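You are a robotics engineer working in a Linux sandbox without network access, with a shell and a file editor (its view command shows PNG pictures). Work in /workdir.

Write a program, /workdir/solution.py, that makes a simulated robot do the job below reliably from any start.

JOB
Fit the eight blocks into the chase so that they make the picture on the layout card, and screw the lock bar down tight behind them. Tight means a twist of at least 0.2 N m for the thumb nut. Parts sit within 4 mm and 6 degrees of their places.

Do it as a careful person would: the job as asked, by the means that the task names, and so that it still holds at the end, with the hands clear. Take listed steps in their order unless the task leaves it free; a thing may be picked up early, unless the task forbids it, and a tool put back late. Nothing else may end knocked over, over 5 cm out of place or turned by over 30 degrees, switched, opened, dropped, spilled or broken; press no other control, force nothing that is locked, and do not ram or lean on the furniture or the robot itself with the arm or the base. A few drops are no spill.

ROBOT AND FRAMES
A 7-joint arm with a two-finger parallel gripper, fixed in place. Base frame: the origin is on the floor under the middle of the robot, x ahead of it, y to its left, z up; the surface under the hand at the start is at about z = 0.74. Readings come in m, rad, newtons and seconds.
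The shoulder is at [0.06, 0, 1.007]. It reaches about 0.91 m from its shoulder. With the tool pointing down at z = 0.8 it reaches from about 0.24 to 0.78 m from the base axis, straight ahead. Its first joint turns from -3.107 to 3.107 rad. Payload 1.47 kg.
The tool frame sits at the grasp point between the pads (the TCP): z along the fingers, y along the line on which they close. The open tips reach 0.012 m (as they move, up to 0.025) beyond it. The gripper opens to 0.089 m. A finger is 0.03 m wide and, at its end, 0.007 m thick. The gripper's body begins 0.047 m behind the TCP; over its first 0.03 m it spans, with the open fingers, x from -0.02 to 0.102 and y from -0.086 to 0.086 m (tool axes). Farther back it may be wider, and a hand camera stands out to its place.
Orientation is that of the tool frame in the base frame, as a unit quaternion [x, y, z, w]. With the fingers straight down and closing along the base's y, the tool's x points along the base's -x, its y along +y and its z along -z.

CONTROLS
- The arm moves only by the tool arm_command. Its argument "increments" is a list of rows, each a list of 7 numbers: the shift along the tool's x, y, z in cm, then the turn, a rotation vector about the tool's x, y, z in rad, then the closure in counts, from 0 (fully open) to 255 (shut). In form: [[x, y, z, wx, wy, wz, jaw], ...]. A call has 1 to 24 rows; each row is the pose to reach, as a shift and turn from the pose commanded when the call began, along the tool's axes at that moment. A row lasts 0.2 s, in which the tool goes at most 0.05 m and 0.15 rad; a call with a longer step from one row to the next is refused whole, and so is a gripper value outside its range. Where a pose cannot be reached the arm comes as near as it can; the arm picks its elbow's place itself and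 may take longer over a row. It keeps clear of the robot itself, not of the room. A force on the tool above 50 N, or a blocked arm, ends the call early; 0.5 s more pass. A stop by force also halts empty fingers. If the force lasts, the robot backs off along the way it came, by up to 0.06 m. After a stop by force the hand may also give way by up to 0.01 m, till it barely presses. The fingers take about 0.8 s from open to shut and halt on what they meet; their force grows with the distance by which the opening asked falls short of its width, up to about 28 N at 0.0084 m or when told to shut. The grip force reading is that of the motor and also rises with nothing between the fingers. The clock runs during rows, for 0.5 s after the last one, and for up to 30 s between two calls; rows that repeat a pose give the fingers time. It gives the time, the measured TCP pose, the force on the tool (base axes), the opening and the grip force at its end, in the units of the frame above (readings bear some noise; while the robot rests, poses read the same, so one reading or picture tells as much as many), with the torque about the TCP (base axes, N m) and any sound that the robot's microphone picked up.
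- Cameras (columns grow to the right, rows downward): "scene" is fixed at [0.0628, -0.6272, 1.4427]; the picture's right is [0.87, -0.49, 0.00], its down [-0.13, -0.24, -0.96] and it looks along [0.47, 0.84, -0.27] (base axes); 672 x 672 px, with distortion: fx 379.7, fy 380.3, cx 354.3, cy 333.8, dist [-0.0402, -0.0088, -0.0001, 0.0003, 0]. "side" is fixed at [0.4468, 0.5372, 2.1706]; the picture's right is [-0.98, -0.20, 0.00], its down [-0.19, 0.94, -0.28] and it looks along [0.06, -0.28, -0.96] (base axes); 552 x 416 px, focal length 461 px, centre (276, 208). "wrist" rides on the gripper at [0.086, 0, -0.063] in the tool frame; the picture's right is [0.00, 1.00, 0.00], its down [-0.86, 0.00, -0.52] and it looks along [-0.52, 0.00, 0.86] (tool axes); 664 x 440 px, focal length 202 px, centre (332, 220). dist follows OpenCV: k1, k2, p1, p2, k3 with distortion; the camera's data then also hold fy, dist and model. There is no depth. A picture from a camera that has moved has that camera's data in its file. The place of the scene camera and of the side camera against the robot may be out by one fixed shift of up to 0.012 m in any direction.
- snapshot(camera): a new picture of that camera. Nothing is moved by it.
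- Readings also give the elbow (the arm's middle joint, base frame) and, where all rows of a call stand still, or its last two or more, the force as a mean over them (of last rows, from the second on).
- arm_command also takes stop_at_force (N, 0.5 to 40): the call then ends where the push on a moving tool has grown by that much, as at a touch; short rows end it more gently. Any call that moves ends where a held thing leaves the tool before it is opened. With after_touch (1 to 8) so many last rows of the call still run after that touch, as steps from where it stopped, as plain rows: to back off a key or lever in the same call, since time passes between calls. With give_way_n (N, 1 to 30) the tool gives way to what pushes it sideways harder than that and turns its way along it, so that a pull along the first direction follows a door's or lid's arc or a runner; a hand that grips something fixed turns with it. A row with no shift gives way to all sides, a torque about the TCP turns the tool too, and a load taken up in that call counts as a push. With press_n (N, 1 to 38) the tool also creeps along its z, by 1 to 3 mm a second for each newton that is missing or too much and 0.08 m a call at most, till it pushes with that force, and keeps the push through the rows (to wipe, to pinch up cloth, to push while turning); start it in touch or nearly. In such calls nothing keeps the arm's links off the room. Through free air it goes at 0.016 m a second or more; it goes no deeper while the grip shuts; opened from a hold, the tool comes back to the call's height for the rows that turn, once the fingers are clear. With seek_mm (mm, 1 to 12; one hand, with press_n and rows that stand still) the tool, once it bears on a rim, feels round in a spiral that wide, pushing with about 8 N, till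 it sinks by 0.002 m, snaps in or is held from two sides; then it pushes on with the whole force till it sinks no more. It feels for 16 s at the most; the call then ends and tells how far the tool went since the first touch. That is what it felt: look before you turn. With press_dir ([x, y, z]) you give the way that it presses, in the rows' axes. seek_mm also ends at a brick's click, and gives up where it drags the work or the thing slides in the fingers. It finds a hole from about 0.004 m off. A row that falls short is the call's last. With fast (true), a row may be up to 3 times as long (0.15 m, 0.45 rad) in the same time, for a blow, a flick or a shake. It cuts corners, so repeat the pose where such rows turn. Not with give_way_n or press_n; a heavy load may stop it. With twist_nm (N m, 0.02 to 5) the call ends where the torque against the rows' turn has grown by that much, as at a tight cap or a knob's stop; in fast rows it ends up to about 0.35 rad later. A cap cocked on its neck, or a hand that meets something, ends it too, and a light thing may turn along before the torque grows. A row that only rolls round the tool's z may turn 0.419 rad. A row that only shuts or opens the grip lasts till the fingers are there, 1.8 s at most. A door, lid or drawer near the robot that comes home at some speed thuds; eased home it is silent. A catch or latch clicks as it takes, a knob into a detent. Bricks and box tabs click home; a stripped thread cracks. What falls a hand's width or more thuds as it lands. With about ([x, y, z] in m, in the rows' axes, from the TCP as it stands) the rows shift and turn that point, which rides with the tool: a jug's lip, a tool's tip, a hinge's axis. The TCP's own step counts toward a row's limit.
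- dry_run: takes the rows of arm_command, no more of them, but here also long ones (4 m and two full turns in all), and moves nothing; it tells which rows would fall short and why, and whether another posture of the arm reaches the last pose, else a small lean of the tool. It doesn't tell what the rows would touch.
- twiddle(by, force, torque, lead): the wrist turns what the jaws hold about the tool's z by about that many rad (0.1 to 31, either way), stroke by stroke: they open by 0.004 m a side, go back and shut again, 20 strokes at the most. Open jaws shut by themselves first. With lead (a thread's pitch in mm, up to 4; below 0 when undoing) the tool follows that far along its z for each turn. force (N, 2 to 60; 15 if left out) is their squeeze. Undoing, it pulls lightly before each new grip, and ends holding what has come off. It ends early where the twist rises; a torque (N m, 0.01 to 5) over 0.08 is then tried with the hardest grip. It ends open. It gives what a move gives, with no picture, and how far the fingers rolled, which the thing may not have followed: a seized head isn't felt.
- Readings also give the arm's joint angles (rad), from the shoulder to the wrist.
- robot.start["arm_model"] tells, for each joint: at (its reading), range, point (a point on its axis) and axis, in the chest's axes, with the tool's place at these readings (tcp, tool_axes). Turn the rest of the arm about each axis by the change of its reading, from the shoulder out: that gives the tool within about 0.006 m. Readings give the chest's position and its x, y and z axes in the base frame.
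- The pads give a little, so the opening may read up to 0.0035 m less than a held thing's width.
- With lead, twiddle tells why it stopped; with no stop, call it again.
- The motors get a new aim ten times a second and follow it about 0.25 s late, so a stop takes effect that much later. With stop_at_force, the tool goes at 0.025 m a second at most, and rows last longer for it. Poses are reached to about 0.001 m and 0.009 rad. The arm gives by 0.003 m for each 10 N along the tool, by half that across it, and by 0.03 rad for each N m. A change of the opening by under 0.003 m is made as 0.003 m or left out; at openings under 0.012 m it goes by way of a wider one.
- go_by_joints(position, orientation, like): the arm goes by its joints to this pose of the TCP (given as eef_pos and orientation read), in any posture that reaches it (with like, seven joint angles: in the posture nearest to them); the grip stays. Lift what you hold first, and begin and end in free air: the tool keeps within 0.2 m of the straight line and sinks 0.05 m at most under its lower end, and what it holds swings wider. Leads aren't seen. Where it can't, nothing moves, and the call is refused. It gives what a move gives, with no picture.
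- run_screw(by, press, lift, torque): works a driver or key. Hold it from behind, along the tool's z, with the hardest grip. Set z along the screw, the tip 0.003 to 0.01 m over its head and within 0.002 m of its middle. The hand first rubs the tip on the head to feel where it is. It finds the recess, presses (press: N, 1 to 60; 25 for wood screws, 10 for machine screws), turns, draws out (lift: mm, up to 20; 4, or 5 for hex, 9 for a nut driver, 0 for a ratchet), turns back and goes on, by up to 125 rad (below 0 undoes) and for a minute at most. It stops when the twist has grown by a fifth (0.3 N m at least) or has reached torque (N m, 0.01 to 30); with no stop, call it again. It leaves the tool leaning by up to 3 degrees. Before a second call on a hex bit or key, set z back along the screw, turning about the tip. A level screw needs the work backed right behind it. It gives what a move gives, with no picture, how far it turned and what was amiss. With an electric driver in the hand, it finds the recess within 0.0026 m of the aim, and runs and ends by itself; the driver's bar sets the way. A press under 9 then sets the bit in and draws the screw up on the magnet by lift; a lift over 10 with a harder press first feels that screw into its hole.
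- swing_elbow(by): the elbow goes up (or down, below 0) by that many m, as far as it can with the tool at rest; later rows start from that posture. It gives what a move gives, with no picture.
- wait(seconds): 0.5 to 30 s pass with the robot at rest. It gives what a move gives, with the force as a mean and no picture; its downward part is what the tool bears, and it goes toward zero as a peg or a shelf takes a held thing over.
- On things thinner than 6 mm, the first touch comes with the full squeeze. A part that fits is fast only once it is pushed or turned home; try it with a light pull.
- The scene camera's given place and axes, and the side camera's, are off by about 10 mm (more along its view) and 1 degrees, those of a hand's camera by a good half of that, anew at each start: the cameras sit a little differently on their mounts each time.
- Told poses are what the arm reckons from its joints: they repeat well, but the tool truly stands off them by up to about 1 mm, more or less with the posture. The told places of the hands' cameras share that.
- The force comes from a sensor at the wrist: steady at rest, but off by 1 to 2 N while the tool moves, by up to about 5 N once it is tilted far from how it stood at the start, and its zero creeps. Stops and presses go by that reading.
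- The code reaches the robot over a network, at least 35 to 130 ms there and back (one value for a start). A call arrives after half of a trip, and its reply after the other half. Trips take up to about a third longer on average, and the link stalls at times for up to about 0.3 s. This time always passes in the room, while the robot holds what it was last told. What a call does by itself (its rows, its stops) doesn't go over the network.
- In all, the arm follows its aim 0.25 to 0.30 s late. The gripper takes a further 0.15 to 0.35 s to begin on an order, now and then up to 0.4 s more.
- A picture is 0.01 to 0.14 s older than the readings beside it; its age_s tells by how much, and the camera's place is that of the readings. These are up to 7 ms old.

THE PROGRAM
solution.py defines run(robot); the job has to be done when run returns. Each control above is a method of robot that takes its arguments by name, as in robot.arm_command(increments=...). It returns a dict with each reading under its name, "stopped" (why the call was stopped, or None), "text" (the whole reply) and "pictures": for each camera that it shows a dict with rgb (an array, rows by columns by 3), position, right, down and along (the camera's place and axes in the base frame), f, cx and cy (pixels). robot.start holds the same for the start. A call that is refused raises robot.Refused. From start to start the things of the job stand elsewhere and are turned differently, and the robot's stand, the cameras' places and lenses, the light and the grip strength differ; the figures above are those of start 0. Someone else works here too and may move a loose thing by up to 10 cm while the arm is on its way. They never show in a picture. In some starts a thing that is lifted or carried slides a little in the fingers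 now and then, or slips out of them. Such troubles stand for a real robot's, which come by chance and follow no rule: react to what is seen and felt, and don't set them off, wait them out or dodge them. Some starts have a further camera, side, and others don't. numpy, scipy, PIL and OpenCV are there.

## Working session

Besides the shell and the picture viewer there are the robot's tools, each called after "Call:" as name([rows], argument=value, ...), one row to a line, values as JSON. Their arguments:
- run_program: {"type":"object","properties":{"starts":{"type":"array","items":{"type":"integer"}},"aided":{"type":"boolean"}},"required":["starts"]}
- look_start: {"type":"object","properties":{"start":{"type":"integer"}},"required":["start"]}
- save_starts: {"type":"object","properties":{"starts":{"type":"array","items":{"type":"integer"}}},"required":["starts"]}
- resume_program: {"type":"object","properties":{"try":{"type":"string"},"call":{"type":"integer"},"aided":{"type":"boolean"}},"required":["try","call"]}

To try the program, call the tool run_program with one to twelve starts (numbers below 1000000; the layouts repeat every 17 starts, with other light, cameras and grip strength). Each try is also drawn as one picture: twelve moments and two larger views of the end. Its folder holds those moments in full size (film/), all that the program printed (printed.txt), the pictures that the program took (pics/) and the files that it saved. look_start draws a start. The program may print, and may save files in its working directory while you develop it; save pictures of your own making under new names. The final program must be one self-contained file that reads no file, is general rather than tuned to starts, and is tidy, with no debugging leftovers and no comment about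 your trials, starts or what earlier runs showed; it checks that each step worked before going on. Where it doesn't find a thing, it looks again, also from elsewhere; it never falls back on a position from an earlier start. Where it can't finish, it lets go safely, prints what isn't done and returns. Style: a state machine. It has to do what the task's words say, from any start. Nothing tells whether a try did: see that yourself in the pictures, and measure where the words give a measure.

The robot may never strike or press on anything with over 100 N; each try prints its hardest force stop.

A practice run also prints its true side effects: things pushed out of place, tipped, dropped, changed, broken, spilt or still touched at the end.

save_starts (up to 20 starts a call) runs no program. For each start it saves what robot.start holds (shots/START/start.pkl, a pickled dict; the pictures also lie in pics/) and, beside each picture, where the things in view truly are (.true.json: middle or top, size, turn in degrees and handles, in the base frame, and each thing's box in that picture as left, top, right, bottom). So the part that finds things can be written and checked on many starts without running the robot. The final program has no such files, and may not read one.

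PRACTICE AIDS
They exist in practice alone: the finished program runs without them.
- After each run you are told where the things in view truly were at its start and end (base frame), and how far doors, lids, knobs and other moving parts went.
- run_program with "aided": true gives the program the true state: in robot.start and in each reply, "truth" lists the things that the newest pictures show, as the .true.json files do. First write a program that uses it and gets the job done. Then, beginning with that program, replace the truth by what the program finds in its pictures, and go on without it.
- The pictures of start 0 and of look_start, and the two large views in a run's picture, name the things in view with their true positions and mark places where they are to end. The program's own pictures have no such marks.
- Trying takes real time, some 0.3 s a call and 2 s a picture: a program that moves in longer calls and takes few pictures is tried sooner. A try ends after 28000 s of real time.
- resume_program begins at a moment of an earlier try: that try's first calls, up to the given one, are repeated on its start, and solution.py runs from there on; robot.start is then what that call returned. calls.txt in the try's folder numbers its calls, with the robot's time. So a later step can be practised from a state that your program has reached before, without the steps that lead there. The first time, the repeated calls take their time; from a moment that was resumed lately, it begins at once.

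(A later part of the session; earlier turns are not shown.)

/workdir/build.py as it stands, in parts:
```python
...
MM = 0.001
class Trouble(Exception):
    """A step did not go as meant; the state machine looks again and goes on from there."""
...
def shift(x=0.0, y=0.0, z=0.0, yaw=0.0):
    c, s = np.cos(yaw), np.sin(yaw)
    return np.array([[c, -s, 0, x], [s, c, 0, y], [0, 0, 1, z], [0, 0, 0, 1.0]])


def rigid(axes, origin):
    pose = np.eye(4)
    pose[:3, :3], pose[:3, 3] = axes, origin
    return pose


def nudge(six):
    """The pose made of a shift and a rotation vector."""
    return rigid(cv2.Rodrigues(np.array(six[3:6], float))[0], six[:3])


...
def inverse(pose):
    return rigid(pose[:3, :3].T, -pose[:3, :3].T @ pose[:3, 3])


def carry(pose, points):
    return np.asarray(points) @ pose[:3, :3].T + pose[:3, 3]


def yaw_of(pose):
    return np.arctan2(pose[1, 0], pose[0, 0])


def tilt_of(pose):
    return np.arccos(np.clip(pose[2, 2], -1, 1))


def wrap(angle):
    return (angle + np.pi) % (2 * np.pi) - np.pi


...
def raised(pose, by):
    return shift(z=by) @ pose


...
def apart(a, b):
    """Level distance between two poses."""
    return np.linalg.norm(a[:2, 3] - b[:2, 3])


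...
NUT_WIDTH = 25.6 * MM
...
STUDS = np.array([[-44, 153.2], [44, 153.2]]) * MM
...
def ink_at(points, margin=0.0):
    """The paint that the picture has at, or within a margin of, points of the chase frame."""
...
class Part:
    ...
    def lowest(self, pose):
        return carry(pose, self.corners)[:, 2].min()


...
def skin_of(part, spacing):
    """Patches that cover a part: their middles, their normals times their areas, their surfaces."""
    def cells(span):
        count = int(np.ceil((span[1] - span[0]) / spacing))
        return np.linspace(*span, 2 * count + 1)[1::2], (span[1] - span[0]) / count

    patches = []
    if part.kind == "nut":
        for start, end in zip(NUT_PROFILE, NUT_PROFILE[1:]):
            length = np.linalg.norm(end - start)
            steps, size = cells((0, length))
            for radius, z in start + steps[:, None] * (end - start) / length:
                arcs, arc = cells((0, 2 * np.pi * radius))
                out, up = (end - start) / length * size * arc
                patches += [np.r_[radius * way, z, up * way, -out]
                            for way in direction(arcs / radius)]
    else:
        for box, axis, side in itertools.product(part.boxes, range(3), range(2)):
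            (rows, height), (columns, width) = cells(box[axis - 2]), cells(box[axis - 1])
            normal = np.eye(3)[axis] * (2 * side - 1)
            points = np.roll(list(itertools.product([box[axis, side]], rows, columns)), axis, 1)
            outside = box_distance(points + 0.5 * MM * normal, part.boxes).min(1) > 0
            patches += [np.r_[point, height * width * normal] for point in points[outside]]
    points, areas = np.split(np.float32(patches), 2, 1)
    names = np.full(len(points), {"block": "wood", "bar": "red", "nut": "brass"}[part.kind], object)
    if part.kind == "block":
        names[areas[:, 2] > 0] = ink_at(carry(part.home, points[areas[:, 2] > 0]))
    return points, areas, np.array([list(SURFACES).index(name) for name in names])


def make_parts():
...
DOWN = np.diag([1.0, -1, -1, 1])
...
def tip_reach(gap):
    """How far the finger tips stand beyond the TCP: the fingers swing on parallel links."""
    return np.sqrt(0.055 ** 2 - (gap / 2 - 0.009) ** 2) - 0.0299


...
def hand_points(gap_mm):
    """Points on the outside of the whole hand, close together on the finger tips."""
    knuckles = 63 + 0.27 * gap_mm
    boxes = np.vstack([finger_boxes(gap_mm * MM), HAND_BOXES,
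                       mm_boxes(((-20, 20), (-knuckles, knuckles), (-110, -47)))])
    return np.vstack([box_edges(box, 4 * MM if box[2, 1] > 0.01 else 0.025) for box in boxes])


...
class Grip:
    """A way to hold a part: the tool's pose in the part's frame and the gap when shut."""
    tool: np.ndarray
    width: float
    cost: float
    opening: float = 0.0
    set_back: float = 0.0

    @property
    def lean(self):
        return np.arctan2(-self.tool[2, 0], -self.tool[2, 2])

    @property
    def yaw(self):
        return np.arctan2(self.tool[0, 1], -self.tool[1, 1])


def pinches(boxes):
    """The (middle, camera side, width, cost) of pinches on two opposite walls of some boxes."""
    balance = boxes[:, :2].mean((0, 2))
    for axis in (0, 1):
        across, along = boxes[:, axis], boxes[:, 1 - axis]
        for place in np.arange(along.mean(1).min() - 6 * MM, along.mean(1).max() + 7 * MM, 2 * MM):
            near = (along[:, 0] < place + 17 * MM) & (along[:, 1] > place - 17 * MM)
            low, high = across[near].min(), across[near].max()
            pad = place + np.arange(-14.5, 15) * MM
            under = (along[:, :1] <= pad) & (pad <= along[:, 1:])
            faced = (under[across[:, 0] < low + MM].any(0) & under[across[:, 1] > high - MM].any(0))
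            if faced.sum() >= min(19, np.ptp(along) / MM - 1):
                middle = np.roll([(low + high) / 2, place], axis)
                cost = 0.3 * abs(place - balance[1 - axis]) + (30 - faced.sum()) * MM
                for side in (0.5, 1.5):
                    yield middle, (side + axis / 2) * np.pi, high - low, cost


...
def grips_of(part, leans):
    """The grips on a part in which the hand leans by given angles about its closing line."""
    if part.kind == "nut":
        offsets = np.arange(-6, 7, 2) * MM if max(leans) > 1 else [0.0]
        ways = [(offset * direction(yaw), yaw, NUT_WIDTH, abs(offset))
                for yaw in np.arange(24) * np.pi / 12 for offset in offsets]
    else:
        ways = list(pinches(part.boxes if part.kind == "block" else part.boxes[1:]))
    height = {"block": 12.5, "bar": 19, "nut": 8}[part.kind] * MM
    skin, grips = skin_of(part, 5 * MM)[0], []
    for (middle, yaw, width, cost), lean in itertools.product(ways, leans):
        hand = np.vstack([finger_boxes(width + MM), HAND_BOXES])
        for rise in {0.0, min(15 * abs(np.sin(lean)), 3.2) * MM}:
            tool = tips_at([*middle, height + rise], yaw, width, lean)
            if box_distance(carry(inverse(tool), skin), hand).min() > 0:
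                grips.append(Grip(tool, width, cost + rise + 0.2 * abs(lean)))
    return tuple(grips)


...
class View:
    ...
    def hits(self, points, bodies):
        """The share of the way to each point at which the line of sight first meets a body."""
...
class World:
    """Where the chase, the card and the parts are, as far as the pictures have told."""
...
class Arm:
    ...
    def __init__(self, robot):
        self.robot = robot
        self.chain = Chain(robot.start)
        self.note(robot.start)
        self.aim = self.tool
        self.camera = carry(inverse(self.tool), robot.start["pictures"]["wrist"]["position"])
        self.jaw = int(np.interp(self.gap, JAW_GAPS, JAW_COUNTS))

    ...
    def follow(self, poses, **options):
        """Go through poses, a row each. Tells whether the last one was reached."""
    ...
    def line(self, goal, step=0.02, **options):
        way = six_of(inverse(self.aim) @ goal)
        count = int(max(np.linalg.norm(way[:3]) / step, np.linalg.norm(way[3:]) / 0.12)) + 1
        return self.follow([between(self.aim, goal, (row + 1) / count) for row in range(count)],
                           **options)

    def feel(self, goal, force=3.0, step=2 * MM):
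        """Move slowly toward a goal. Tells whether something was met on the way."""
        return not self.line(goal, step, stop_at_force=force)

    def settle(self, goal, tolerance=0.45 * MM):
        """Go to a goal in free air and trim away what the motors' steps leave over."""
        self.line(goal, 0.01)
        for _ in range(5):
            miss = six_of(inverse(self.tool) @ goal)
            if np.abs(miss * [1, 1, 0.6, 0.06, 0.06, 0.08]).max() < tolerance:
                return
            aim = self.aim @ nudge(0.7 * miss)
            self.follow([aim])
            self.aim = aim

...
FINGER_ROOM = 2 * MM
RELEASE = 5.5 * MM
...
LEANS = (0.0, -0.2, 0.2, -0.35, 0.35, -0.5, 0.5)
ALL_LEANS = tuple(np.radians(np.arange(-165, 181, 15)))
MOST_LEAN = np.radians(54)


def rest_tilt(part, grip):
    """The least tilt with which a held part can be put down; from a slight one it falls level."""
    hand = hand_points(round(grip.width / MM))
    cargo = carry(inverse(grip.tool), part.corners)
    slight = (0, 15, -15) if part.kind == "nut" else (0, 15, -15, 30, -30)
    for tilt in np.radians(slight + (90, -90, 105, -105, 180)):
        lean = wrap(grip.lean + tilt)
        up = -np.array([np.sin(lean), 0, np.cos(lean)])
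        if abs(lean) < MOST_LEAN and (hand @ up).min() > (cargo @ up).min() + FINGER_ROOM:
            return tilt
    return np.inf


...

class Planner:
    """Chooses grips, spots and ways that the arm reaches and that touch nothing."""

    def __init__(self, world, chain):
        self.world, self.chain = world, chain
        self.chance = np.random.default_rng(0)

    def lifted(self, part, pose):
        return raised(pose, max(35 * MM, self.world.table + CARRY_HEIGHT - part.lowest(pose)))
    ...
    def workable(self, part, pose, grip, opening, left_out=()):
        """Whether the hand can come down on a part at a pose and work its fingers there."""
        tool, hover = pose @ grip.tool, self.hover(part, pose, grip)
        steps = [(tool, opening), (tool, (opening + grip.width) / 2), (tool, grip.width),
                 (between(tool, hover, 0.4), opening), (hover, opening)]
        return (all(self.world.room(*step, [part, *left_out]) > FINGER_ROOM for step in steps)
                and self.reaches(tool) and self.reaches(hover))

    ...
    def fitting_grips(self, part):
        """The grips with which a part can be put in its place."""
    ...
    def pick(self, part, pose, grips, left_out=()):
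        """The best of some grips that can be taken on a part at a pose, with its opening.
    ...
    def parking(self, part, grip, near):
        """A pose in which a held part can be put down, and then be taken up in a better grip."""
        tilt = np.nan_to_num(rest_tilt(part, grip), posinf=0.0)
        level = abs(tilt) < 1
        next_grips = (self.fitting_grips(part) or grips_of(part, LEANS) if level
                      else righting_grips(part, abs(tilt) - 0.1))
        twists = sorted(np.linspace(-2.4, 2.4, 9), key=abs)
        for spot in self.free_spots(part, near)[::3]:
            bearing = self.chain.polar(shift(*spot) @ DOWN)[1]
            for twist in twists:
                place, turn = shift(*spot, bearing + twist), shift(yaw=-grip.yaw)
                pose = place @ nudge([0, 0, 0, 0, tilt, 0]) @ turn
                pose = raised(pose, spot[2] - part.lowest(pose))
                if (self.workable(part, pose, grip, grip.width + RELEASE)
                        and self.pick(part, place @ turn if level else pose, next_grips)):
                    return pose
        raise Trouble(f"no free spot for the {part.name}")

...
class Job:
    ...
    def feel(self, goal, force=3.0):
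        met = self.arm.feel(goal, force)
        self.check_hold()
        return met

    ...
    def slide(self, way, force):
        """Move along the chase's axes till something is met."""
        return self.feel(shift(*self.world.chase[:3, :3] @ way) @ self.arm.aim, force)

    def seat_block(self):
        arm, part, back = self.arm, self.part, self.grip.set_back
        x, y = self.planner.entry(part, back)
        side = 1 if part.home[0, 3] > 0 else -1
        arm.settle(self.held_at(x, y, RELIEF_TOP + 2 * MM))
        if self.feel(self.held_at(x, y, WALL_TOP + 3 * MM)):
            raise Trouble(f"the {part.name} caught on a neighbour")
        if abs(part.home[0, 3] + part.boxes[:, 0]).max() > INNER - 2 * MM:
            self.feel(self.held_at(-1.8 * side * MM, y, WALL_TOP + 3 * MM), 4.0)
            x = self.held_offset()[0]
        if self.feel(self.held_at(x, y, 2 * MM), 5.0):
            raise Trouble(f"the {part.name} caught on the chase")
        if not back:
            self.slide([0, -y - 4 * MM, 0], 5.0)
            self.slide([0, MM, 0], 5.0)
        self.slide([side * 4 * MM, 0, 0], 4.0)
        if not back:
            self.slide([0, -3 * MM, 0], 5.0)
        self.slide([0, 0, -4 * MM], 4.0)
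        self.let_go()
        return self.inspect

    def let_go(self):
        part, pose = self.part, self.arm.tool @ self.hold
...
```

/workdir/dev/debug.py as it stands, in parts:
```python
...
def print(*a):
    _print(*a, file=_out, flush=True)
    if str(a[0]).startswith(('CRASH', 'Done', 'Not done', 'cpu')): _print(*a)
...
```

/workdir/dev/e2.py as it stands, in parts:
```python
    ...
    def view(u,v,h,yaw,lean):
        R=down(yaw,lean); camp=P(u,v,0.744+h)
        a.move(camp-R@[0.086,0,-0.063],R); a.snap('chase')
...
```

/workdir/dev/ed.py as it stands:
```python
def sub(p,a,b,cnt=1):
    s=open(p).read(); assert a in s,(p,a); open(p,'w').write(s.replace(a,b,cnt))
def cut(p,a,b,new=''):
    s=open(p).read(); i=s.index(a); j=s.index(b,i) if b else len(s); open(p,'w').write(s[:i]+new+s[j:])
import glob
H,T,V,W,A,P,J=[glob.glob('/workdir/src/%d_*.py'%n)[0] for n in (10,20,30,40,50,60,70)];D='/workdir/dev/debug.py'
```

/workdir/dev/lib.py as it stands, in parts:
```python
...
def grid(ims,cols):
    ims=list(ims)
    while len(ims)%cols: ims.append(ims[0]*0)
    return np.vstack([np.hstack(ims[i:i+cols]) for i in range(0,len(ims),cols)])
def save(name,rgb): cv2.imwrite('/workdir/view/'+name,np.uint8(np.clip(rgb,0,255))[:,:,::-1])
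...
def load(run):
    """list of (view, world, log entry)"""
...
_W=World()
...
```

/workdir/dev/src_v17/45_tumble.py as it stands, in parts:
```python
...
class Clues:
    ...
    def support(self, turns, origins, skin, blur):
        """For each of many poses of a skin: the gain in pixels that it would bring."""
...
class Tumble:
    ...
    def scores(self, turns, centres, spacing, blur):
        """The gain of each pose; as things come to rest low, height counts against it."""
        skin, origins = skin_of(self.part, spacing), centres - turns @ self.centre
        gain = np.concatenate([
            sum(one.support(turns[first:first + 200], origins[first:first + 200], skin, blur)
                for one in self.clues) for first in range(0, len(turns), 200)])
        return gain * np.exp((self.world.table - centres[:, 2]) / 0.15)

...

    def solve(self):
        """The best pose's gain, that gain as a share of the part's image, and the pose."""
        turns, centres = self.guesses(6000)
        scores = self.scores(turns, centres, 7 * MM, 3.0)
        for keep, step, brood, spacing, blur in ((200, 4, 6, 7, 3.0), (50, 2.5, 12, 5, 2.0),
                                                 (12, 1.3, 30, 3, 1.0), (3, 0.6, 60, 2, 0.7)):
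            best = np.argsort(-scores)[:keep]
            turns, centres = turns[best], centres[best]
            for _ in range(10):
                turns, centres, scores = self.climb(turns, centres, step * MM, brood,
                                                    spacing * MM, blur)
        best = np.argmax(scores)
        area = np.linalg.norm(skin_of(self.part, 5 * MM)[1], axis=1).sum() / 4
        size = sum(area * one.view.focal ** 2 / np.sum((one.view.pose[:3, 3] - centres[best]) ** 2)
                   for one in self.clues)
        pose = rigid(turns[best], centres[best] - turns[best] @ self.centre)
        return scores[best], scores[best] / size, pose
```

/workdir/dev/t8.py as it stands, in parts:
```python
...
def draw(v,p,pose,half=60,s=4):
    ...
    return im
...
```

```bash
cd /workdir/dev && cat > tr.py <<'EOF'
# tr.py RUN first last : true offsets (x,y,yaw) of parts in the chase at each view, shown when they change
from lib import *
run=sys.argv[1];V=load(run);w=V[-1].w;last={}
for i in range(int(sys.argv[2]),min(len(V),int(sys.argv[3]))):
    v=V[i];out=[]
    for t in v.truth or []:
        for p in w.parts[:9]:
            if p.name==t['name']:
                o=carry(inverse(w.chase@p.home),t['centre'])*1e3;o=np.round([o[0],o[1],o[2]-11.8,np.degrees(wrap(np.radians(t['yaw'])-yaw_of(w.chase)))],1)
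                if np.abs(o[:3]).max()<20 and np.abs(o-last.get(p.name,99)).max()>.35: last[p.name]=o;out.append(p.name.split()[0]+str(o.tolist()).replace(' ',''))
    if out: print(i,v.tag,(v.l['part'] or '').split()[0],'|',*out)
EOF
python3 tr.py 019_start24 0 50; python3 tr.py 019_start20 0 52;python3 tr.py 019_start33 0 48; cd ..; grep -A11 "seat_block corner\|seat_block branch" runs/019_start24/dbg.txt | head -26 | cut -c1-120
```

```text
16 inspect short | short[-0.1,0.2,-0.4,0.1]
21 inspect small | small[-0.8,-0.1,-0.4,0.1]
26 inspect corner | corner[0.9,0.0,-0.4,0.1]
31 inspect long | long[-0.2,0.0,-0.4,0.1]
37 inspect branch | branch[0.7,-0.4,-0.4,0.1]
42 inspect zigzag | zigzag[-9.8,14.2,4.6,4.1] branch[0.1,12.6,-0.4,2.1] long[0.1,6.1,-0.4,2.1] corner[0.5,3.0,-0.4,0.1]
16 inspect short | short[-0.6,0.6,0.1,-0.5]
21 inspect small | short[-0.6,0.6,0.1,0.5] small[-1.4,0.3,0.1,0.5]
26 inspect corner | corner[0.7,-0.4,0.1,0.5]
31 inspect long | long[-0.6,-0.0,0.1,0.5] corner[-1.4,1.8,0.1,3.5]
38 inspect corner | corner[-1.4,0.4,0.1,0.5] short[-1.3,-0.1,0.1,0.5]
43 inspect branch | branch[0.5,-0.1,0.1,-0.5] long[-0.6,-0.0,0.1,-0.5] corner[0.0,0.3,0.1,0.5] short[-0.6,0.6,0.1,-0.5] small[-0.7,-0.4,0.1,0.5]
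48 inspect zigzag | zigzag[-0.2,3.4,0.1,-0.5] branch[-0.1,3.5,0.1,-0.5] long[-0.6,1.4,0.1,-1.5] corner[0.0,1.8,0.1,-0.5] small[0.0,0.3,0.1,-0.5]
49 inspect zigzag | zigzag[-0.3,-0.9,0.1,0.5] branch[-0.2,-0.8,0.1,1.5] long[0.1,-0.8,0.1,0.5] corner[0.0,0.3,0.1,1.5] short[0.1,-0.1,0.1,0.5] small[0.0,0.3,0.1,0.5]
20 inspect short | short[-0.7,-0.4,-0.4,0.3]
25 inspect small | small[-0.5,-0.1,-0.4,0.3]
30 inspect corner | corner[-0.2,0.1,-0.4,0.3] small[-1.2,0.7,-0.4,0.3]
35 inspect long | long[-0.8,-0.9,-0.4,0.3] corner[-1.5,1.7,-0.4,3.3] small[-1.3,-0.7,-0.4,0.3]
44 inspect corner | corner[-1.7,0.3,-0.4,0.3]
[200s #190 v26] seat_block corner block  q [ 0.3  0.1 -0.8  2.5  0.1  0.6  1.1]
    #194 arm_ [ 1.5  2.4 12.7  0.1  0.1  0. ] F[ 0.  -0.4 -0.7] gap 51.5 
    #195 arm_ [-1.5  2.6 12.8  0.1  0.1  0. ] F[ 0.1 -0.4 -0.9] gap 51.5 
    #196 arm_ [-1.9  2.1  2.   0.1  0.1  0. ] F[ 0.1 -0.2 -0.9] gap 51.5 
    #197 arm_ [-1.9 -0.1  2.9  0.4  0.1  0. ] F[-0.1  0.5 -1.1] gap 51.5 TOUCH
    #198 arm_ [-1.6  0.3  1.6 -0.   0.1 -0.1] F[-0.3 -0.1 -0.9] gap 51.5 
    #199 arm_ [-0.3  0.   2.  -0.   0.1 -0. ] F[-0.7  0.  -0.8] gap 51.5 TOUCH
    #200 arm_ [-0.3  0.   2.4  0.6 -0.   0. ] F[-0.5  0.1 -0.9] gap 51.5 TOUCH
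    #201 arm_ [-0.1  0.2 -0.6 -0.1 -0.1 -0. ] F[-0.4  0.6  0.1] gap 51.5 TOUCH
[216s #203 v26] inspect corner block  
    offset [ 0.7 -0.   0.2  0.   0.  -0.1]
[222s #211 v27] approach long block  
--
[302s #288 v37] seat_block branch block  q [ 0.2  0.2 -0.7  2.4  0.2  0.7 -0.5]
    #291 arm_ [ 0.1  2.2 13.1  0.1  0.1  0.1] F[-0.1 -0.4 -1.1] gap 77.6 
    #292 arm_ [-0.8  2.2 13.   0.1 -0.   0.1] F[ 2.5 -0.5 -1.1] gap 77.6 
    #293 arm_ [-0.7  2.3  2.2 -0.   0.1  0.2] F[ 0.8 -0.2 -1.1] gap 77.6 
    #294 arm_ [-0.8 -1.8  2.7  0.1  0.1  0.1] F[ 0.6  0.6 -1.2] gap 77.6 TOUCH
    #295 arm_ [-0.7 -1.4  1.6 -0.   0.1  0.2] F[ 2.1 -0.6 -1.3] gap 77.6 
    #296 arm_ [ 0.9 -0.7  1.7 -0.   0.3  0.1] F[-3.  -0.6 -1.1] gap 77.6 
    #297 arm_ [ 1.1 -1.6  2.7  0.4  0.3  0.3] F[-2.1  1.  -1.2] gap 77.6 TOUCH
    #298 arm_ [ 1.1 -1.6 -0.6  0.2  0.1 -0. ] F[-2.4  0.9 -1. ] gap 77.6 TOUCH
[317s #300 v37] inspect branch block  
    offset [ 0.7 -0.8 -0.2  0.   0.  -0.1]
[323s #308 v38] approach zigzag block  
--
```

```bash
cd /workdir; for a in "24 zigzag" "20 zigzag" "20 long" "33 long" "27 zigzag"; do set -- $a; grep -m1 "grasp $2" runs/019_start$1/dbg.txt | cut -c1-120;  grep -m1 -B1 -A11 "seat_block $2" runs/019_start$1/dbg.txt | cut -c1-120 | sed 's/  */ /g'; done; diff <(sed -n '/def seat_block/,/def let_go/p' dev/src_v16/70_job.py) <(sed -n '/def seat_block/,/def let_go/p' src/70_job.py)
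```

```text
[331s #316 v39] grasp zigzag block w52 back0 aside0 tumbled0 [13. 17. 35.] yaw 90 lean -0 tilt 0 q [-0.4  0.7 -0.4  1.5 
 hold True change [ 0. -0.1 0.1 -0.2 -0. -0. ]
[348s #333 v42] seat_block zigzag block q [ 0.3 0.2 -0.6 2.3 0.2 0.7 -0.4]
 #337 arm_ [-0.6 2.3 13.7 -0.1 -0.1 0. ] F[-0.2 -0.5 -1.1] gap 51.5 
 #338 arm_ [ 1. 2.2 13.1 -0.1 -0. -0.1] F[-1.6 -0.3 -1.1] gap 51.5 
 #339 arm_ [ 1. 2.1 2.2 -0.1 -0.1 -0.1] F[-0.9 -0.5 -1. ] gap 51.5 
 #340 arm_ [ 1.1 -1.8 3. 0.2 -0.1 0. ] F[-0.8 3.6 -1.1] gap 51.5 
 #341 arm_ [ 1.1 -1.7 2.6 0.1 -0.1 0. ] F[-0.6 2.2 -1.2] gap 51.5 
 #342 arm_ [-0.5 -2. 2.8 0. -0.3 0. ] F[ 1. 2. -1.8] gap 51.5 TOUCH
 #343 arm_ [-0.9 -1.8 3.4 0.5 -0.1 0. ] F[ 0.5 6.2 -1.4] gap 51.5 
 #344 arm_ [-0.8 -1.7 1.6 0.3 -0. 0. ] F[1.2 6.3 2.2] gap 51.5 
[364s #346 v42] inspect zigzag block 
Trouble: the zigzag block is not where it was put
[370s #354 v43] recover zigzag block 
[358s #270 v45] grasp zigzag block w52 back0 aside0 tumbled0 [13. 17. 35.] yaw 90 lean -0 tilt 0 q [ 0.4  0.7  0.4  1.6 
 hold True change [ 0. -0.1 -0.3 -0.2 -0. 0. ]
[374s #284 v48] seat_block zigzag block q [ 0.7 0.3 0.3 2.2 -0.1 0.7 0.3]
 #286 arm_ [-1.3 2.5 12.5 0.1 0.1 -0.2] F[ 0.6 -0.5 -0.5] gap 51.5 
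 #287 arm_ [ 1.3 2.9 12.7 0. 0.1 -0.2] F[ 0.3 -0.6 -0.6] gap 51.5 
 #288 arm_ [ 1.4 2.7 1.5 0.1 0.1 -0.2] F[ 0.2 -0.4 -0.2] gap 51.5 
 #289 arm_ [ 1.2 -2.1 2.8 0.4 0.2 -0.2] F[-0.5 3.3 -0.7] gap 51.5 
 #290 arm_ [ 1.2 -2.1 2.5 0.3 0.1 -0.2] F[ 0.2 2.6 -0.1] gap 51.5 
 #291 arm_ [-0.4 -1.8 2.2 0.2 -0.1 -0.2] F[ 3.2 1.7 -0.3] gap 51.5 
 #292 arm_ [-0.6 -1.9 3.1 0.7 -0. -0.2] F[ 3.1 6.1 -0.9] gap 51.5 
 #293 arm_ [-0.7 -1.7 0.9 0.6 0. -0.2] F[3.3 5.5 2.4] gap 51.5 
[390s #295 v48] inspect zigzag block 
 offset [-0.3 3.2 -0. 0. 0. -0.3]
[396s #303 v49] push_home zigzag block 
[205s #148 v28] grasp long block w78 back0 aside0 tumbled0 [ 0.   4.  28.8] yaw 90 lean -0 tilt 0 q [ 1.1  0.6  0.5  1.7
 hold True change [-0.1 0.2 0. 0.6 -0. -0.1]
[219s #158 v31] seat_block long block q [ 0.5 0.2 0.6 2.4 -0.1 0.6 0.4]
 #160 arm_ [-0.4 3. 13. 0.2 0.2 -0.2] F[0.4 0.2 0. ] gap 77.5 
 #161 arm_ [ 2. 2.5 12.9 0.1 0.3 -0.1] F[ 0.4 0.1 -0.1] gap 77.5 
 #162 arm_ [ 2.3 2.2 2.2 -0.2 -0.1 -0.1] F[ 0.6 -0. -0.2] gap 77.5 
 #163 arm_ [ 2.1 -1.4 2.6 0.1 -0.2 -0.1] F[ 0. 3.3 -0.8] gap 77.5 
 #164 arm_ [ 2.1 -1.5 2.6 0.1 -0.2 -0.1] F[ 0. 3.3 -0.9] gap 77.5 
 #165 arm_ [-0.5 -1.5 2.5 0.1 -0.3 -0.1] F[ 1.6 3.2 -0.2] gap 77.5 
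 #166 arm_ [-0.6 -1.4 2.5 0.5 -0.2 -0.2] F[1.7 1.4 0. ] gap 77.5 TOUCH
 #167 arm_ [-0.6 -1.5 -0.1 -0.1 -0.2 -0.1] F[2.9 1.7 0.8] gap 77.5 TOUCH
[234s #169 v31] inspect long block 
 offset [-0.7 -1.2 -0.1 0. 0. -0.1]
[236s #172 v32] review branch block 
[275s #231 v32] grasp long block w78 back0 aside0 tumbled0 [ 0.   6.  28.8] yaw 90 lean -0 tilt 0 q [ 1.3  0.6  0.2  1.7
 hold True change [-0. -0. -0.1 0.4 -0.1 -0.1]
[296s #252 v35] seat_block long block q [ 0.6 0.2 0.2 2.3 -0.1 0.7 0. ]
 #254 arm_ [ 0. 2.2 13.1 0.3 -0.2 -0.2] F[ 0.5 0.2 -0.2] gap 77.5 
 #255 arm_ [ 2.6 2.2 13.1 -0.4 0.1 -0.2] F[ 0.5 0.4 -0.5] gap 77.5 
 #256 arm_ [ 2.6 2.2 1.7 -0.4 0. -0.2] F[ 0.5 0.4 -0.4] gap 77.5 
 #257 arm_ [ 2.6 -1.9 2.8 0.4 0. 0.1] F[ 0.4 3.2 -0.9] gap 77.5 
 #258 arm_ [ 2.5 -2. 2.5 0.1 0. 0.1] F[1. 2.8 0.1] gap 77.5 
 #259 arm_ [-0.6 -2. 2.3 0.1 0. 0.1] F[ 1.7 2.6 -0.3] gap 77.5 
 #260 arm_ [-0.8 -1.8 3. 0.5 0.1 0.1] F[ 1.3 6.3 -1.2] gap 77.5 
 #261 arm_ [-0.9 -2. 0.3 0.4 0. 0.1] F[0.7 1.3 0. ] gap 77.5 TOUCH
[310s #263 v35] inspect long block 
 offset [-0.7 -1.2 -0.1 0. 0. -0.1]
[312s #266 v36] approach branch block 
[332s #238 v46] grasp zigzag block w52 back0 aside0 tumbled0 [13. 17. 35.] yaw 90 lean -0 tilt 0 q [-0.4  0.3  0.2  2.1 
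 hold True change [ 0.1 -1. -1. -0.4 -0. 0. ]
[345s #247 v49] seat_block zigzag block q [-0. 0. 0.1 2.5 -0. 0.6 -0.1]
 #249 arm_ [-1.7 2.1 13. 0. -0. 0.1] F[ 0.3 0.3 -0.1] gap 51.6 
 #250 arm_ [ 1.5 2.3 12.9 0. -0. 0.1] F[-0.7 0.5 0.3] gap 51.6 
 #251 arm_ [ 1.5 2.4 1.8 0. -0. 0.1] F[0.2 0.3 0.1] gap 51.6 
 #252 arm_ [ 1.5 -2.4 2.5 0.4 0. -0.1] F[-0.2 3.7 -0.6] gap 51.6 
 #253 arm_ [ 1.5 -2.4 2.2 0.3 0.1 -0.1] F[-1.4 2.9 0.6] gap 51.6 
 #254 arm_ [-0.3 -2.5 2.4 0. -0. -0.1] F[0.9 1.4 0.2] gap 51.6 TOUCH
 #255 arm_ [-0.4 -2.3 2.9 0.5 0. -0.1] F[0.8 5.1 0.3] gap 51.6 
 #256 arm_ [-0.2 -2.2 -0.1 0.4 0. -0.2] F[0.9 5.6 1.4] gap 51.6 
[361s #258 v49] inspect zigzag block 
 offset [-0.3 0.5 -0. 0. 0. 0.8]
[367s #266 v50] push_home zigzag block 
9,10c9,10
<             x = -0.3 * side * MM
<         self.feel(self.held_at(x, y, WALL_TOP + 3 * MM), 6.0)
---
>             self.feel(self.held_at(-1.8 * side * MM, y, WALL_TOP + 3 * MM), 4.0)
>             x = self.held_offset()[0]
21d20
<         self.pushes = 0
```

```bash
cd /workdir/dev; for s in 18 19 21 25 26 30; do echo $s; python3 tr.py 016_start$s 0 200 | cut -c1-200 | awk 'NF>5'; done
```

```text
18
49 inspect zigzag | zigzag[0.2,-0.8,0.0,0.6] branch[0.4,0.2,0.0,0.6] long[0.2,-0.9,0.0,-0.4] corner[0.4,-0.9,0.0,0.6]
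54 inspect large | large[0.3,-0.6,0.0,-0.4] branch[0.3,-0.8,0.0,-0.4] corner[0.4,-0.9,0.0,-0.4]
63 inspect hook | hook[-0.6,16.4,0.0,-0.4] zigzag[0.1,-1.8,0.0,-0.4]
64 inspect hook | hook[0.1,-1.7,0.0,-0.4] branch[0.3,-0.8,0.0,0.6]
19
19 inspect small | short[-1.3,0.1,-0.1,-0.6] small[-1.4,0.3,-0.1,0.4]
24 inspect corner | corner[0.1,0.3,-0.1,-0.6] small[-1.4,0.3,-0.1,-0.6]
30 inspect long | long[-0.5,0.1,-0.1,0.4] corner[-0.6,1.0,-0.1,1.4] short[-1.3,0.1,-0.1,0.4] small[-1.4,0.3,-0.1,0.4]
35 inspect branch | branch[0.6,-0.1,-0.1,0.4] corner[0.1,0.3,-0.1,0.4]
40 inspect zigzag | zigzag[-0.8,4.2,-0.1,1.4] branch[0.7,1.3,-0.1,1.4]
41 inspect zigzag | zigzag[-0.8,-1.4,-0.1,0.4] branch[0.6,-0.1,-0.1,0.4]
21
56 inspect large | large[-0.0,-1.0,0.9,-0.2] corner[0.0,-0.3,0.9,-0.2]
61 inspect hook | hook[-1.1,16.9,0.9,-0.2] zigzag[0.4,-0.3,0.9,-0.2]
62 inspect hook | hook[0.4,-1.4,0.9,-0.2] large[0.6,-0.2,0.9,-0.2] zigzag[-0.3,-1.0,0.9,-0.2] branch[0.2,0.3,0.9,0.8] corner[0.7,0.4,0.9,-0.2]
25
21 inspect small | short[-0.2,-0.3,0.1,0.3] small[-1.1,0.1,0.1,0.3]
31 inspect long | long[-0.5,-1.0,0.1,0.3] small[-0.3,-0.4,0.1,0.3]
36 inspect branch | branch[1.0,0.0,0.1,0.3] long[0.1,-0.2,0.1,-0.7]
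41 inspect zigzag | zigzag[-0.4,-1.2,0.1,0.3] branch[1.0,0.0,0.1,1.3] long[-0.5,-1.0,0.1,0.3] small[0.2,0.4,0.1,0.3]
46 inspect large | large[1.1,-1.4,0.1,0.3] branch[0.4,-0.8,0.1,0.3]
51 inspect hook | hook[-0.4,16.7,0.1,0.3] zigzag[1.0,-0.9,0.1,-0.7]
52 inspect hook | hook[0.7,-1.1,0.1,0.3] large[0.3,-0.9,0.1,0.3] zigzag[1.0,-0.9,0.1,0.3]
26
19 inspect small | short[-0.3,0.4,0.3,0.4] small[-1.1,-0.6,0.3,0.4]
30
19 inspect small | short[-1.3,0.7,-0.1,-0.1] small[-1.3,0.7,-0.1,-0.1]
46 inspect zigzag | zigzag[-0.9,0.1,-0.1,-0.1] branch[-0.4,0.6,-0.1,0.9] corner[0.0,1.1,-0.1,-0.1]
51 inspect large | large[0.9,3.1,-0.1,-1.1] zigzag[-0.3,10.0,-0.1,-0.1] branch[-0.4,2.0,-0.1,-1.1] long[-0.8,1.6,-0.1,-0.1]
52 inspect large | large[-0.0,-0.4,-0.1,-0.1] branch[-0.4,0.6,-0.1,-0.1] long[-0.9,0.2,-0.1,-0.1] corner[0.7,0.4,-0.1,-0.1]
61 inspect hook | hook[0.0,16.6,-0.1,-0.1] zigzag[-0.5,7.2,-0.1,-0.1]
62 inspect hook | hook[0.5,-0.4,-0.1,-0.1] large[0.7,0.3,-0.1,-0.1] zigzag[-0.2,-0.6,-0.1,-0.1] corner[0.0,1.1,-0.1,-0.1]
```

```bash
cd /workdir; grep -A3 -m2 "grasp lock bar w12 back0 aside1" runs/019_start27/dbg.txt | cut -c1-170; grep -h "slipped" runs/01[569]*/dbg.txt | sort | uniq -c; cat dev/t8.py; sed -n '/1216s/,$p' runs/019_start33/dbg.txt | grep -v "recover\|hunt\|approach" | cut -c1-150 | head -20
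```

```text
[618s #448 v80] grasp lock bar w12 back0 aside1 tumbled1 [ 0.  0. 44.] yaw 180 lean -0 tilt 15 q [ 0.4  0.5 -0.3  1.8  0.1  1.1  0.9]
    #450 arm_ [ 32.3  33.5  57.3 -14.6   1.8  24.8] F[0.  0.1 2.4] gap 26.4 TOUCH
Trouble: the fingers met something on the way down to the lock bar
[622s #450 v80] recover lock bar  
--
[669s #484 v85] grasp lock bar w12 back0 aside1 tumbled1 [ 0.  0. 44.] yaw 180 lean -0 tilt 15 q [ 0.4  0.5 -0.4  1.8  0.1  1.2  0.9]
    #486 arm_ [ 31.8  34.2  57.6 -15.5   1.8  24.9] F[-0.3 -0.8  2.5] gap 25.7 TOUCH
Trouble: the fingers met something on the way down to the lock bar
[673s #486 v85] recover lock bar  
      3 Trouble: the corner block slipped out of the fingers
      4 Trouble: the hook block slipped out of the fingers
      4 Trouble: the large square block slipped out of the fingers
      1 Trouble: the left thumb nut slipped out of the fingers
     14 Trouble: the lock bar slipped out of the fingers
      1 Trouble: the long block slipped out of the fingers
      1 Trouble: the short block slipped out of the fingers
      1 Trouble: the small square block slipped out of the fingers
from lib import *
def draw(v,p,pose,half=60,s=4):
    c0=carry(pose,p.corners.mean(0));im=crop(v,c0,half,s);c=np.round(v.project(c0[None])[0])
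    pts=p.corners if p.kind=='nut' else np.vstack([body_points(p.boxes,.002),p.marks['point'][~p.marks['rim']]])
    for u in v.project(carry(pose,pts)): cv2.circle(im,tuple(np.int32((u-c+half)*s)),1,(255,255,255),-1)
    return im
if __name__=='__main__':
  ims=[]
  for run,name in (('016_start27','long block'),('016_start26','corner block')):
    V=load(run)
    i=[k for k,v in enumerate(V) if v.tag=='survey'][0]-1
    w=V[i].w;p=V[i].part;p.pose=None
    for v in V: v.eye=w.eye
    w.table_plan=Plan(V[:5],w.chase[:2,3],.65,w.table)
    t=time.time();C=[Clues(v,w) for v in V[i:i+3]];print(time.time()-t)
    S,g=likely_spots(w,C[:1],V[i].tool[:2,3],.15);m=S[g.argmax()];print(m,g.max(),time.time()-t)
    pose,sh=Tumble(w,p,C,m[:2]).solve();print(carry(pose,p.corners.mean(0)),np.degrees(tilt_of(pose)),sh,time.time()-t)
    ims+=[draw(v,p,pose) for v in V[i:i+3]]+[cv2.resize(np.dstack([C[0].gains.max(-1)*255]*3),(480,480))]
  save('a.png',grid(ims,4))
[1216s #947 v134] grasp left thumb nut w26 back0 aside1 tumbled1 [29.9  8.  11.2] yaw -165 lean -90 tilt 33 q [ 1.5  0.4 -0.5  2.3 -1.   0.1  0.6]
    #949 arm_ [-87.9   0.9  15.4  12.9 -37.2 116.1] F[-0.2 -0.9  0.1] gap 39.3 
Trouble: the fingers did not shut on the left thumb nut
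    #953 arm_ [-92.5  -1.9  32.4  13.  -37.  116. ] F[ 0.2 -0.7  0.1] gap 0.0 stopped in row 3: the held thing left the tool; the commanded pose is no
    tumble left thumb nut share 0.58 tilt 70 [338.8 506.9 751.7] true [338. 507. 751.] 70 chase [-121.5  166.1   -2.9]
Trouble: the fingers cannot get at the left thumb nut
    tumble left thumb nut share 0.47 tilt 75 [338.4 506.9 752.1] true [338. 507. 751.] 70 chase [-121.6  165.6   -1.6]
Trouble: the fingers cannot get at the left thumb nut
    tumble left thumb nut share 0.42 tilt 64 [338.4 507.1 752.4] true [338. 507. 751.] 70 chase [-121.9  166.5   -3.2]
Trouble: the fingers cannot get at the left thumb nut
    tumble left thumb nut share 0.47 tilt 70 [338.4 507.2 752. ] true [338. 507. 751.] 70 chase [-121.6  166.3   -2.6]
[1345s #1055 v151] grasp left thumb nut w26 back0 aside1 tumbled1 [-31.   0.   8.] yaw 0 lean -90 tilt 28 q [ 1.4  0.3 -0.4  2.3 -0.6  0.1  0.2]
    #1057 arm_ [-85.2   4.5  16.   10.2 -32.9 119. ] F[-0.1 -0.8  0.5] gap 39.6 
Trouble: the fingers did not shut on the left thumb nut
    #1061 arm_ [-90.9   1.7  36.   10.2 -32.8 118.9] F[ 0.3 -0.8  0.5] gap 0.0 stopped in row 3: the held thing left the tool; the commanded pose is n
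    tumble left thumb nut share 0.47 tilt 66 [341.7 509.1 752.2] true [341. 509. 751.] 70 chase [-120.5  170.    -3.1]
Trouble: the fingers cannot get at the left thumb nut
    tumble left thumb nut share 0.34 tilt 67 [341.3 509.1 752.2] true [341. 509. 751.] 70 chase [-120.8  169.7   -3. ]
Trouble: the fingers cannot get at the left thumb nut
    tumble left thumb nut share 0.32 tilt 67 [341.7 509.  752.2] true [341. 509. 751.] 70 chase [-120.6  169.8   -2.9]
```

```bash
cd /workdir/dev; cat > t12.py <<'EOF'
from t8 import *
ims=[]
for run,i in (('019_start27',75),('019_start33',120)):
    V=load(run);n,r=V[i+3].l['finds'][0]
    ims+=[draw(v,V[i].part,r[2],90 if i==75 else 60,2 if i==75 else 3) for v in V[i+1:i+5]]
save('a.png',grid(ims,4))
EOF
python3 t12.py; grep -c DROP ../runs/019*/dbg.txt; grep -c "lock bar slipped" ../runs/01[569]*/dbg.txt | grep -v ":0"
```

```text
../runs/019_start20/dbg.txt:1
../runs/019_start24/dbg.txt:1
../runs/019_start27/dbg.txt:1
../runs/019_start33/dbg.txt:3
../runs/015_start17/dbg.txt:6
../runs/015_start22/dbg.txt:2
../runs/016_start30/dbg.txt:1
../runs/019_start20/dbg.txt:1
../runs/019_start24/dbg.txt:1
../runs/019_start27/dbg.txt:1
../runs/019_start33/dbg.txt:2
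```

View /workdir/view/a.png

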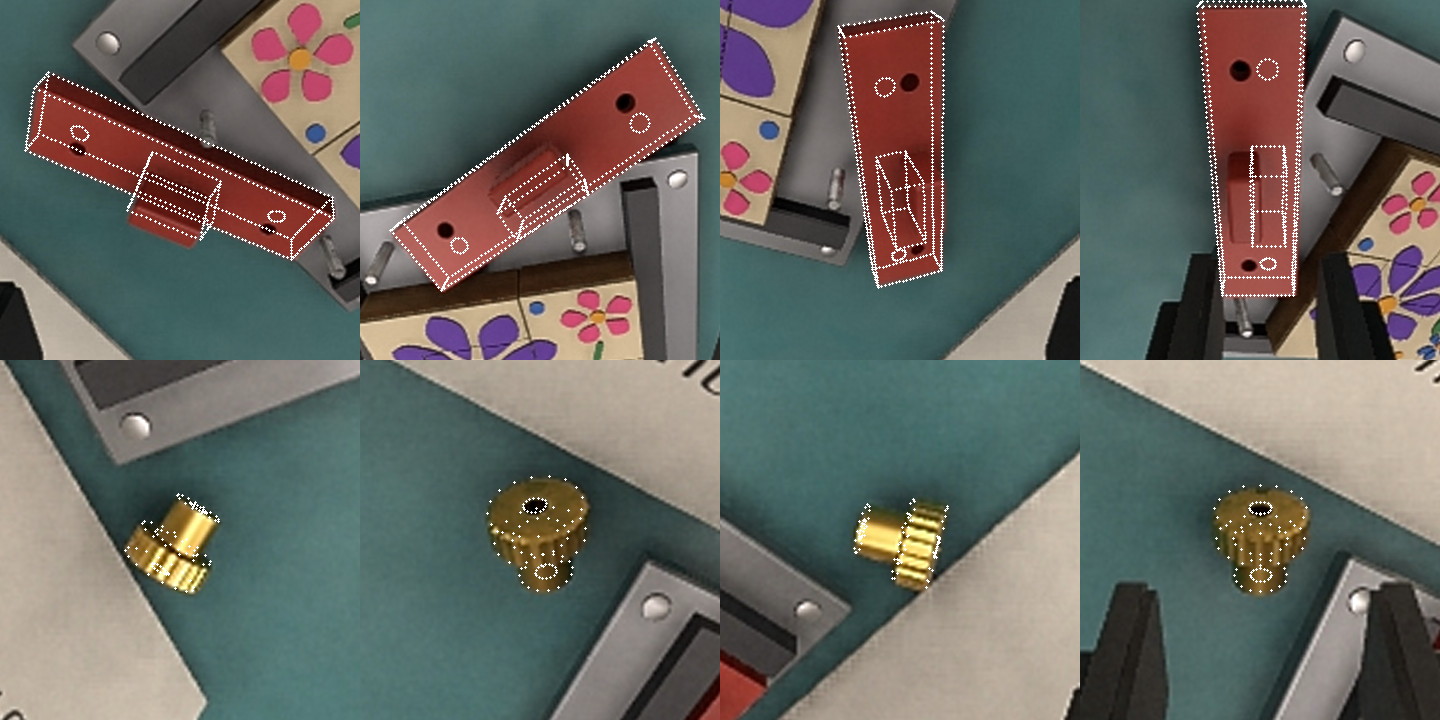

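```bash
cd /workdir/dev && cat > e.py <<'EOF'
from ed import *
U='/workdir/src/45_tumble.py'
# --- bar twins
sub(T,'''        names[areas[:, 2] > 0] = ink_at(carry(part.home, points[areas[:, 2] > 0]))
''','''        names[areas[:, 2] > 0] = ink_at(carry(part.home, points[areas[:, 2] > 0]))
    if part.kind == "bar":
        names[np.hypot(np.abs(points[:, 0]) - STUDS[1, 0], points[:, 1]) < 3.5 * MM] = "bare"
''')
sub(U,'''    def solve(self):
''','''    def twins(self, turn, centre):
        """A pose and its half turns: they may share an outline and differ only in a detail."""
        hub = self.part.boxes[0].mean(1) - self.centre
        turns = turn * np.array([[1, 1, 1], [1, -1, -1], [-1, 1, -1], [-1, -1, 1]])[:, None]
        centres = self.rest(turns, centre + (turn - turns) @ hub)
        return [rigid(one, middle - one @ self.centre) for one, middle in zip(turns, centres)]

    def true_gain(self, pose):
        """The gain of a pose, without the patches that the part itself hides."""
        skin, gain = skin_of(self.part, 2 * MM), 0.0
        for one in self.clues:
            shown = one.view.hits(carry(pose, skin[0]), [(pose, self.part.boxes)]) > 0.99
            gain += one.support(pose[None, :3, :3], pose[None, :3, 3],
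                                [column[shown] for column in skin], 0.7)[0]
        return gain

    def solve(self):
''')
cut(U,'''        pose = rigid(turns[best], centres[best] - turns''',None,'''        poses = self.twins(turns[best], centres[best])
        pose = max(poses, key=self.true_gain) if self.part.kind == "bar" else poses[0]
        return scores[best], scores[best] / size, pose
''')
# --- grips
cut(T,'''
    @property
    def yaw(self):''','''

def pinches''')
cut(T,'''        offsets = np.arange(-6, 7, 2)''','''    else:
        ways = list(pinches''','''        ways = [(np.zeros(2), yaw, NUT_WIDTH, 0.0) for yaw in np.arange(24) * np.pi / 12]
''')
open(T,'a').write('''

def grips_turned(part, axes):
    """The grips in which the tool has given axes in the part's frame, or is rolled a half turn."""
    skin, areas, _ = skin_of(part, 2 * MM)
    x, y, z = (skin @ axes).T
    flat = np.abs(areas @ axes[:, 1]) > 0.96 * np.linalg.norm(areas, axis=1)
    cells = np.rint(x / (2 * MM)) * 1000 + np.rint(z / (2 * MM))
    for middle in x.mean() + np.arange(-48, 49, 6) * MM:
        across = 15 * MM - np.abs(x - middle)
        for tip in z[across > -2 * MM].min(initial=1.0) + np.array([8, 12, 17, 23]) * MM:
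            inset = np.minimum(across, tip - z)
            under = y[inset > -2 * MM]
            if tip > z.min() + 0.06 or np.ptp(under) > 0.08:
                continue
            faced = np.intersect1d(*[cells[flat & (inset > MM) & (np.abs(y - face) < MM)]
                                     for face in (under.min(), under.max())])
            if len(faced) >= 9:
                width = np.ptp(under)
                point = [middle, under.min() + width / 2, tip - tip_reach(width)]
                cost = 0.6 / len(faced) + 0.5 * np.hypot(middle - x.mean(), tip - z.mean())
                for roll in (0, np.pi):
                    yield Grip(rigid(axes, axes @ point) @ shift(yaw=roll), width, cost)


def grips_all_round(part):
    """Grips from every side, for a part that may lie any way up."""
    closings = [shift(yaw=yaw) for yaw in np.radians(range(0, 180, 20 if part.kind == "nut" else 90))]
    return [grip for closing in closings + [nudge([0, 0, 0, np.pi / 2, 0, 0])]
            for lean in np.radians(range(0, 360, 15))
            for grip in grips_turned(part, (closing @ nudge([0, 0, 0, 0, lean, 0]))[:3, :3])]
''')
cut(P,'ALL_LEANS =','MOST_LEAN')
cut(P,'def rest_tilt','class Planner','''def rest_turn(part, grip):
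    """The most upright turn in which a held part can be put down, with the hand's camera toward x.

    From a slight tilt the part falls flat by itself.
    """
    closing = grip.tool[:3, 1]
    up = np.eye(3)[0 if abs(closing[2]) > 0.7 else 2]
    ahead = np.cross(up, closing) / np.linalg.norm(np.cross(up, closing))
    flat = rigid([ahead, np.cross(up, ahead), up], 0)
    slight = (0, 15, -15) if part.kind == "nut" else (0, 15, -15, 30, -30)
    for tilt in np.radians(slight + (90, -90, 75, -75, 105, -105, 180)):
        turn = nudge([0, 0, 0, 0, tilt, 0]) @ flat
        if tilt_of(turn @ grip.tool @ DOWN) < MOST_LEAN:
            hand = carry(turn @ grip.tool, hand_points(round(grip.width / MM)))
            if hand[:, 2].min() > part.lowest(turn) + FINGER_ROOM:
                return turn
    return None


@lru_cache(maxsize=None)
def rescues(part):
    """All grips on a part, each with the least tilt that the part can be given with it."""
    turns = [(grip, rest_turn(part, grip)) for grip in grips_all_round(part)]
    return [(grip, tilt_of(turn)) for grip, turn in turns if turn is not None]


def righting_grips(part, most_tilt=4.0):
    """Grips on a tumbled part; the nearer to upright they can bring it, the better."""
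    return [replace(grip, cost=grip.cost + 0.3 * tilt) for grip, tilt in rescues(part)
            if tilt < most_tilt]


''')
cut(P,'        tilt = np.nan_to_num(rest_tilt','        twists = sorted(np.linspace(-2.4','''        turn = rest_turn(part, grip)
        if turn is None:
            raise Trouble(f"the {part.name} cannot be put down as it is held")
        level = tilt_of(turn) < 1
        next_grips = (self.fitting_grips(part) or grips_of(part, LEANS) if level
                      else righting_grips(part, tilt_of(turn) - 0.6))
''')
cut(P,'                place, turn = shift(*spot, bearing','''        raise Trouble(f"no free spot''','''                pose = shift(*spot, bearing + twist) @ raised(turn, -part.lowest(turn))
                rest = shift(*spot, yaw_of(pose)) if level else pose
                if (self.workable(part, pose, grip, grip.width + RELEASE)
                        and self.pick(part, rest, next_grips)):
                    return pose
''')
# --- relax
sub(A,'''    def settle(self''','''    def relax(self, idle):
        """Give way till the level force is as when idle: things left pressed would spring apart."""
        for _ in range(6):
            push = (self.force - idle)[:2]
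            if np.linalg.norm(push) < 0.8:
                return
            self.follow([shift(*np.clip(0.5 * push, -2, 2) * MM) @ self.aim])

    def settle(self''')
sub(J,'''        """Move along the chase's axes till something is met."""
        return self.feel(shift(*self.world.chase[:3, :3] @ way) @ self.arm.aim, force)
''','''        """Move along the chase's axes till something is met, and ease off again."""
        self.feel(shift(*self.world.chase[:3, :3] @ way) @ self.arm.aim, force)
        self.arm.relax()
''')
cut(J,'''        if not back:
            self.slide([0, -y - 4''','''        self.let_go()
        return self.inspect

    def let_go''','''        self.slide([side * 2.5 * MM - x, 0, 0], 3.0)
        if not back:
            self.slide([0, -y - 4 * MM, 0], 4.0)
        self.slide([0, 0, -4 * MM], 4.0)
''')
sub(A,'def relax(self, idle):','def relax(self):')
sub(A,'(self.force - idle)[:2]','(self.force - self.idle)[:2]')
sub(A,'"""Give way till the level force is as when idle: things left pressed would spring apart."""','"""Give way till no level push is left: parts that are let go under load spring apart."""')
sub(A,'''        self.line(goal, 0.01)
''','''        self.line(goal, 0.01)
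        self.idle = self.force
''')
sub(A,'''        self.aim = self.tool
        self.camera''','''        self.aim, self.idle = self.tool, self.force
        self.camera''')
EOF
python3 e.py; cat > t13.py <<'EOF'
from lib import *
import collections
for p in _W.parts[:10] if 0 else World().parts[:10]:
    t=time.time();G=grips_all_round(p);t1=time.time();R=rescues(p)
    print(p.name,len(G),round(t1-t,1),len(R),round(time.time()-t1,1),sorted(collections.Counter(round(np.degrees(t)) for g,t in R).items()))
EOF
python3 t13.py
```

```text
short block 5020 0.2 4778 1.0 [(0, 578), (15, 450), (30, 290), (75, 16), (90, 2734), (105, 256), (180, 454)]
small square block 4264 0.2 3960 0.9 [(0, 448), (15, 336), (30, 260), (75, 32), (90, 2240), (105, 256), (180, 388)]
corner block 5278 0.3 5074 1.0 [(0, 580), (15, 506), (30, 302), (90, 3034), (105, 204), (180, 448)]
long block 5740 0.3 5488 1.1 [(0, 702), (15, 534), (30, 272), (75, 16), (90, 3138), (105, 294), (180, 532)]
branch block 5730 0.3 5526 1.1 [(0, 668), (15, 525), (30, 295), (90, 3301), (105, 230), (180, 507)]
zigzag block 5344 0.3 5172 1.0 [(0, 546), (15, 470), (30, 292), (90, 3268), (105, 188), (180, 408)]
large square block 5824 0.3 5604 1.1 [(0, 716), (15, 556), (30, 316), (90, 3236), (105, 256), (180, 524)]
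hook block 5818 0.3 5614 1.1 [(0, 722), (15, 573), (30, 289), (90, 3244), (105, 252), (180, 534)]
lock bar 4058 0.2 4053 0.8 [(0, 500), (15, 454), (30, 160), (75, 9), (90, 2330), (105, 186), (180, 414)]
left thumb nut 4230 0.4 3060 1.0 [(0, 843), (15, 564), (75, 249), (90, 1061), (105, 343)]
```

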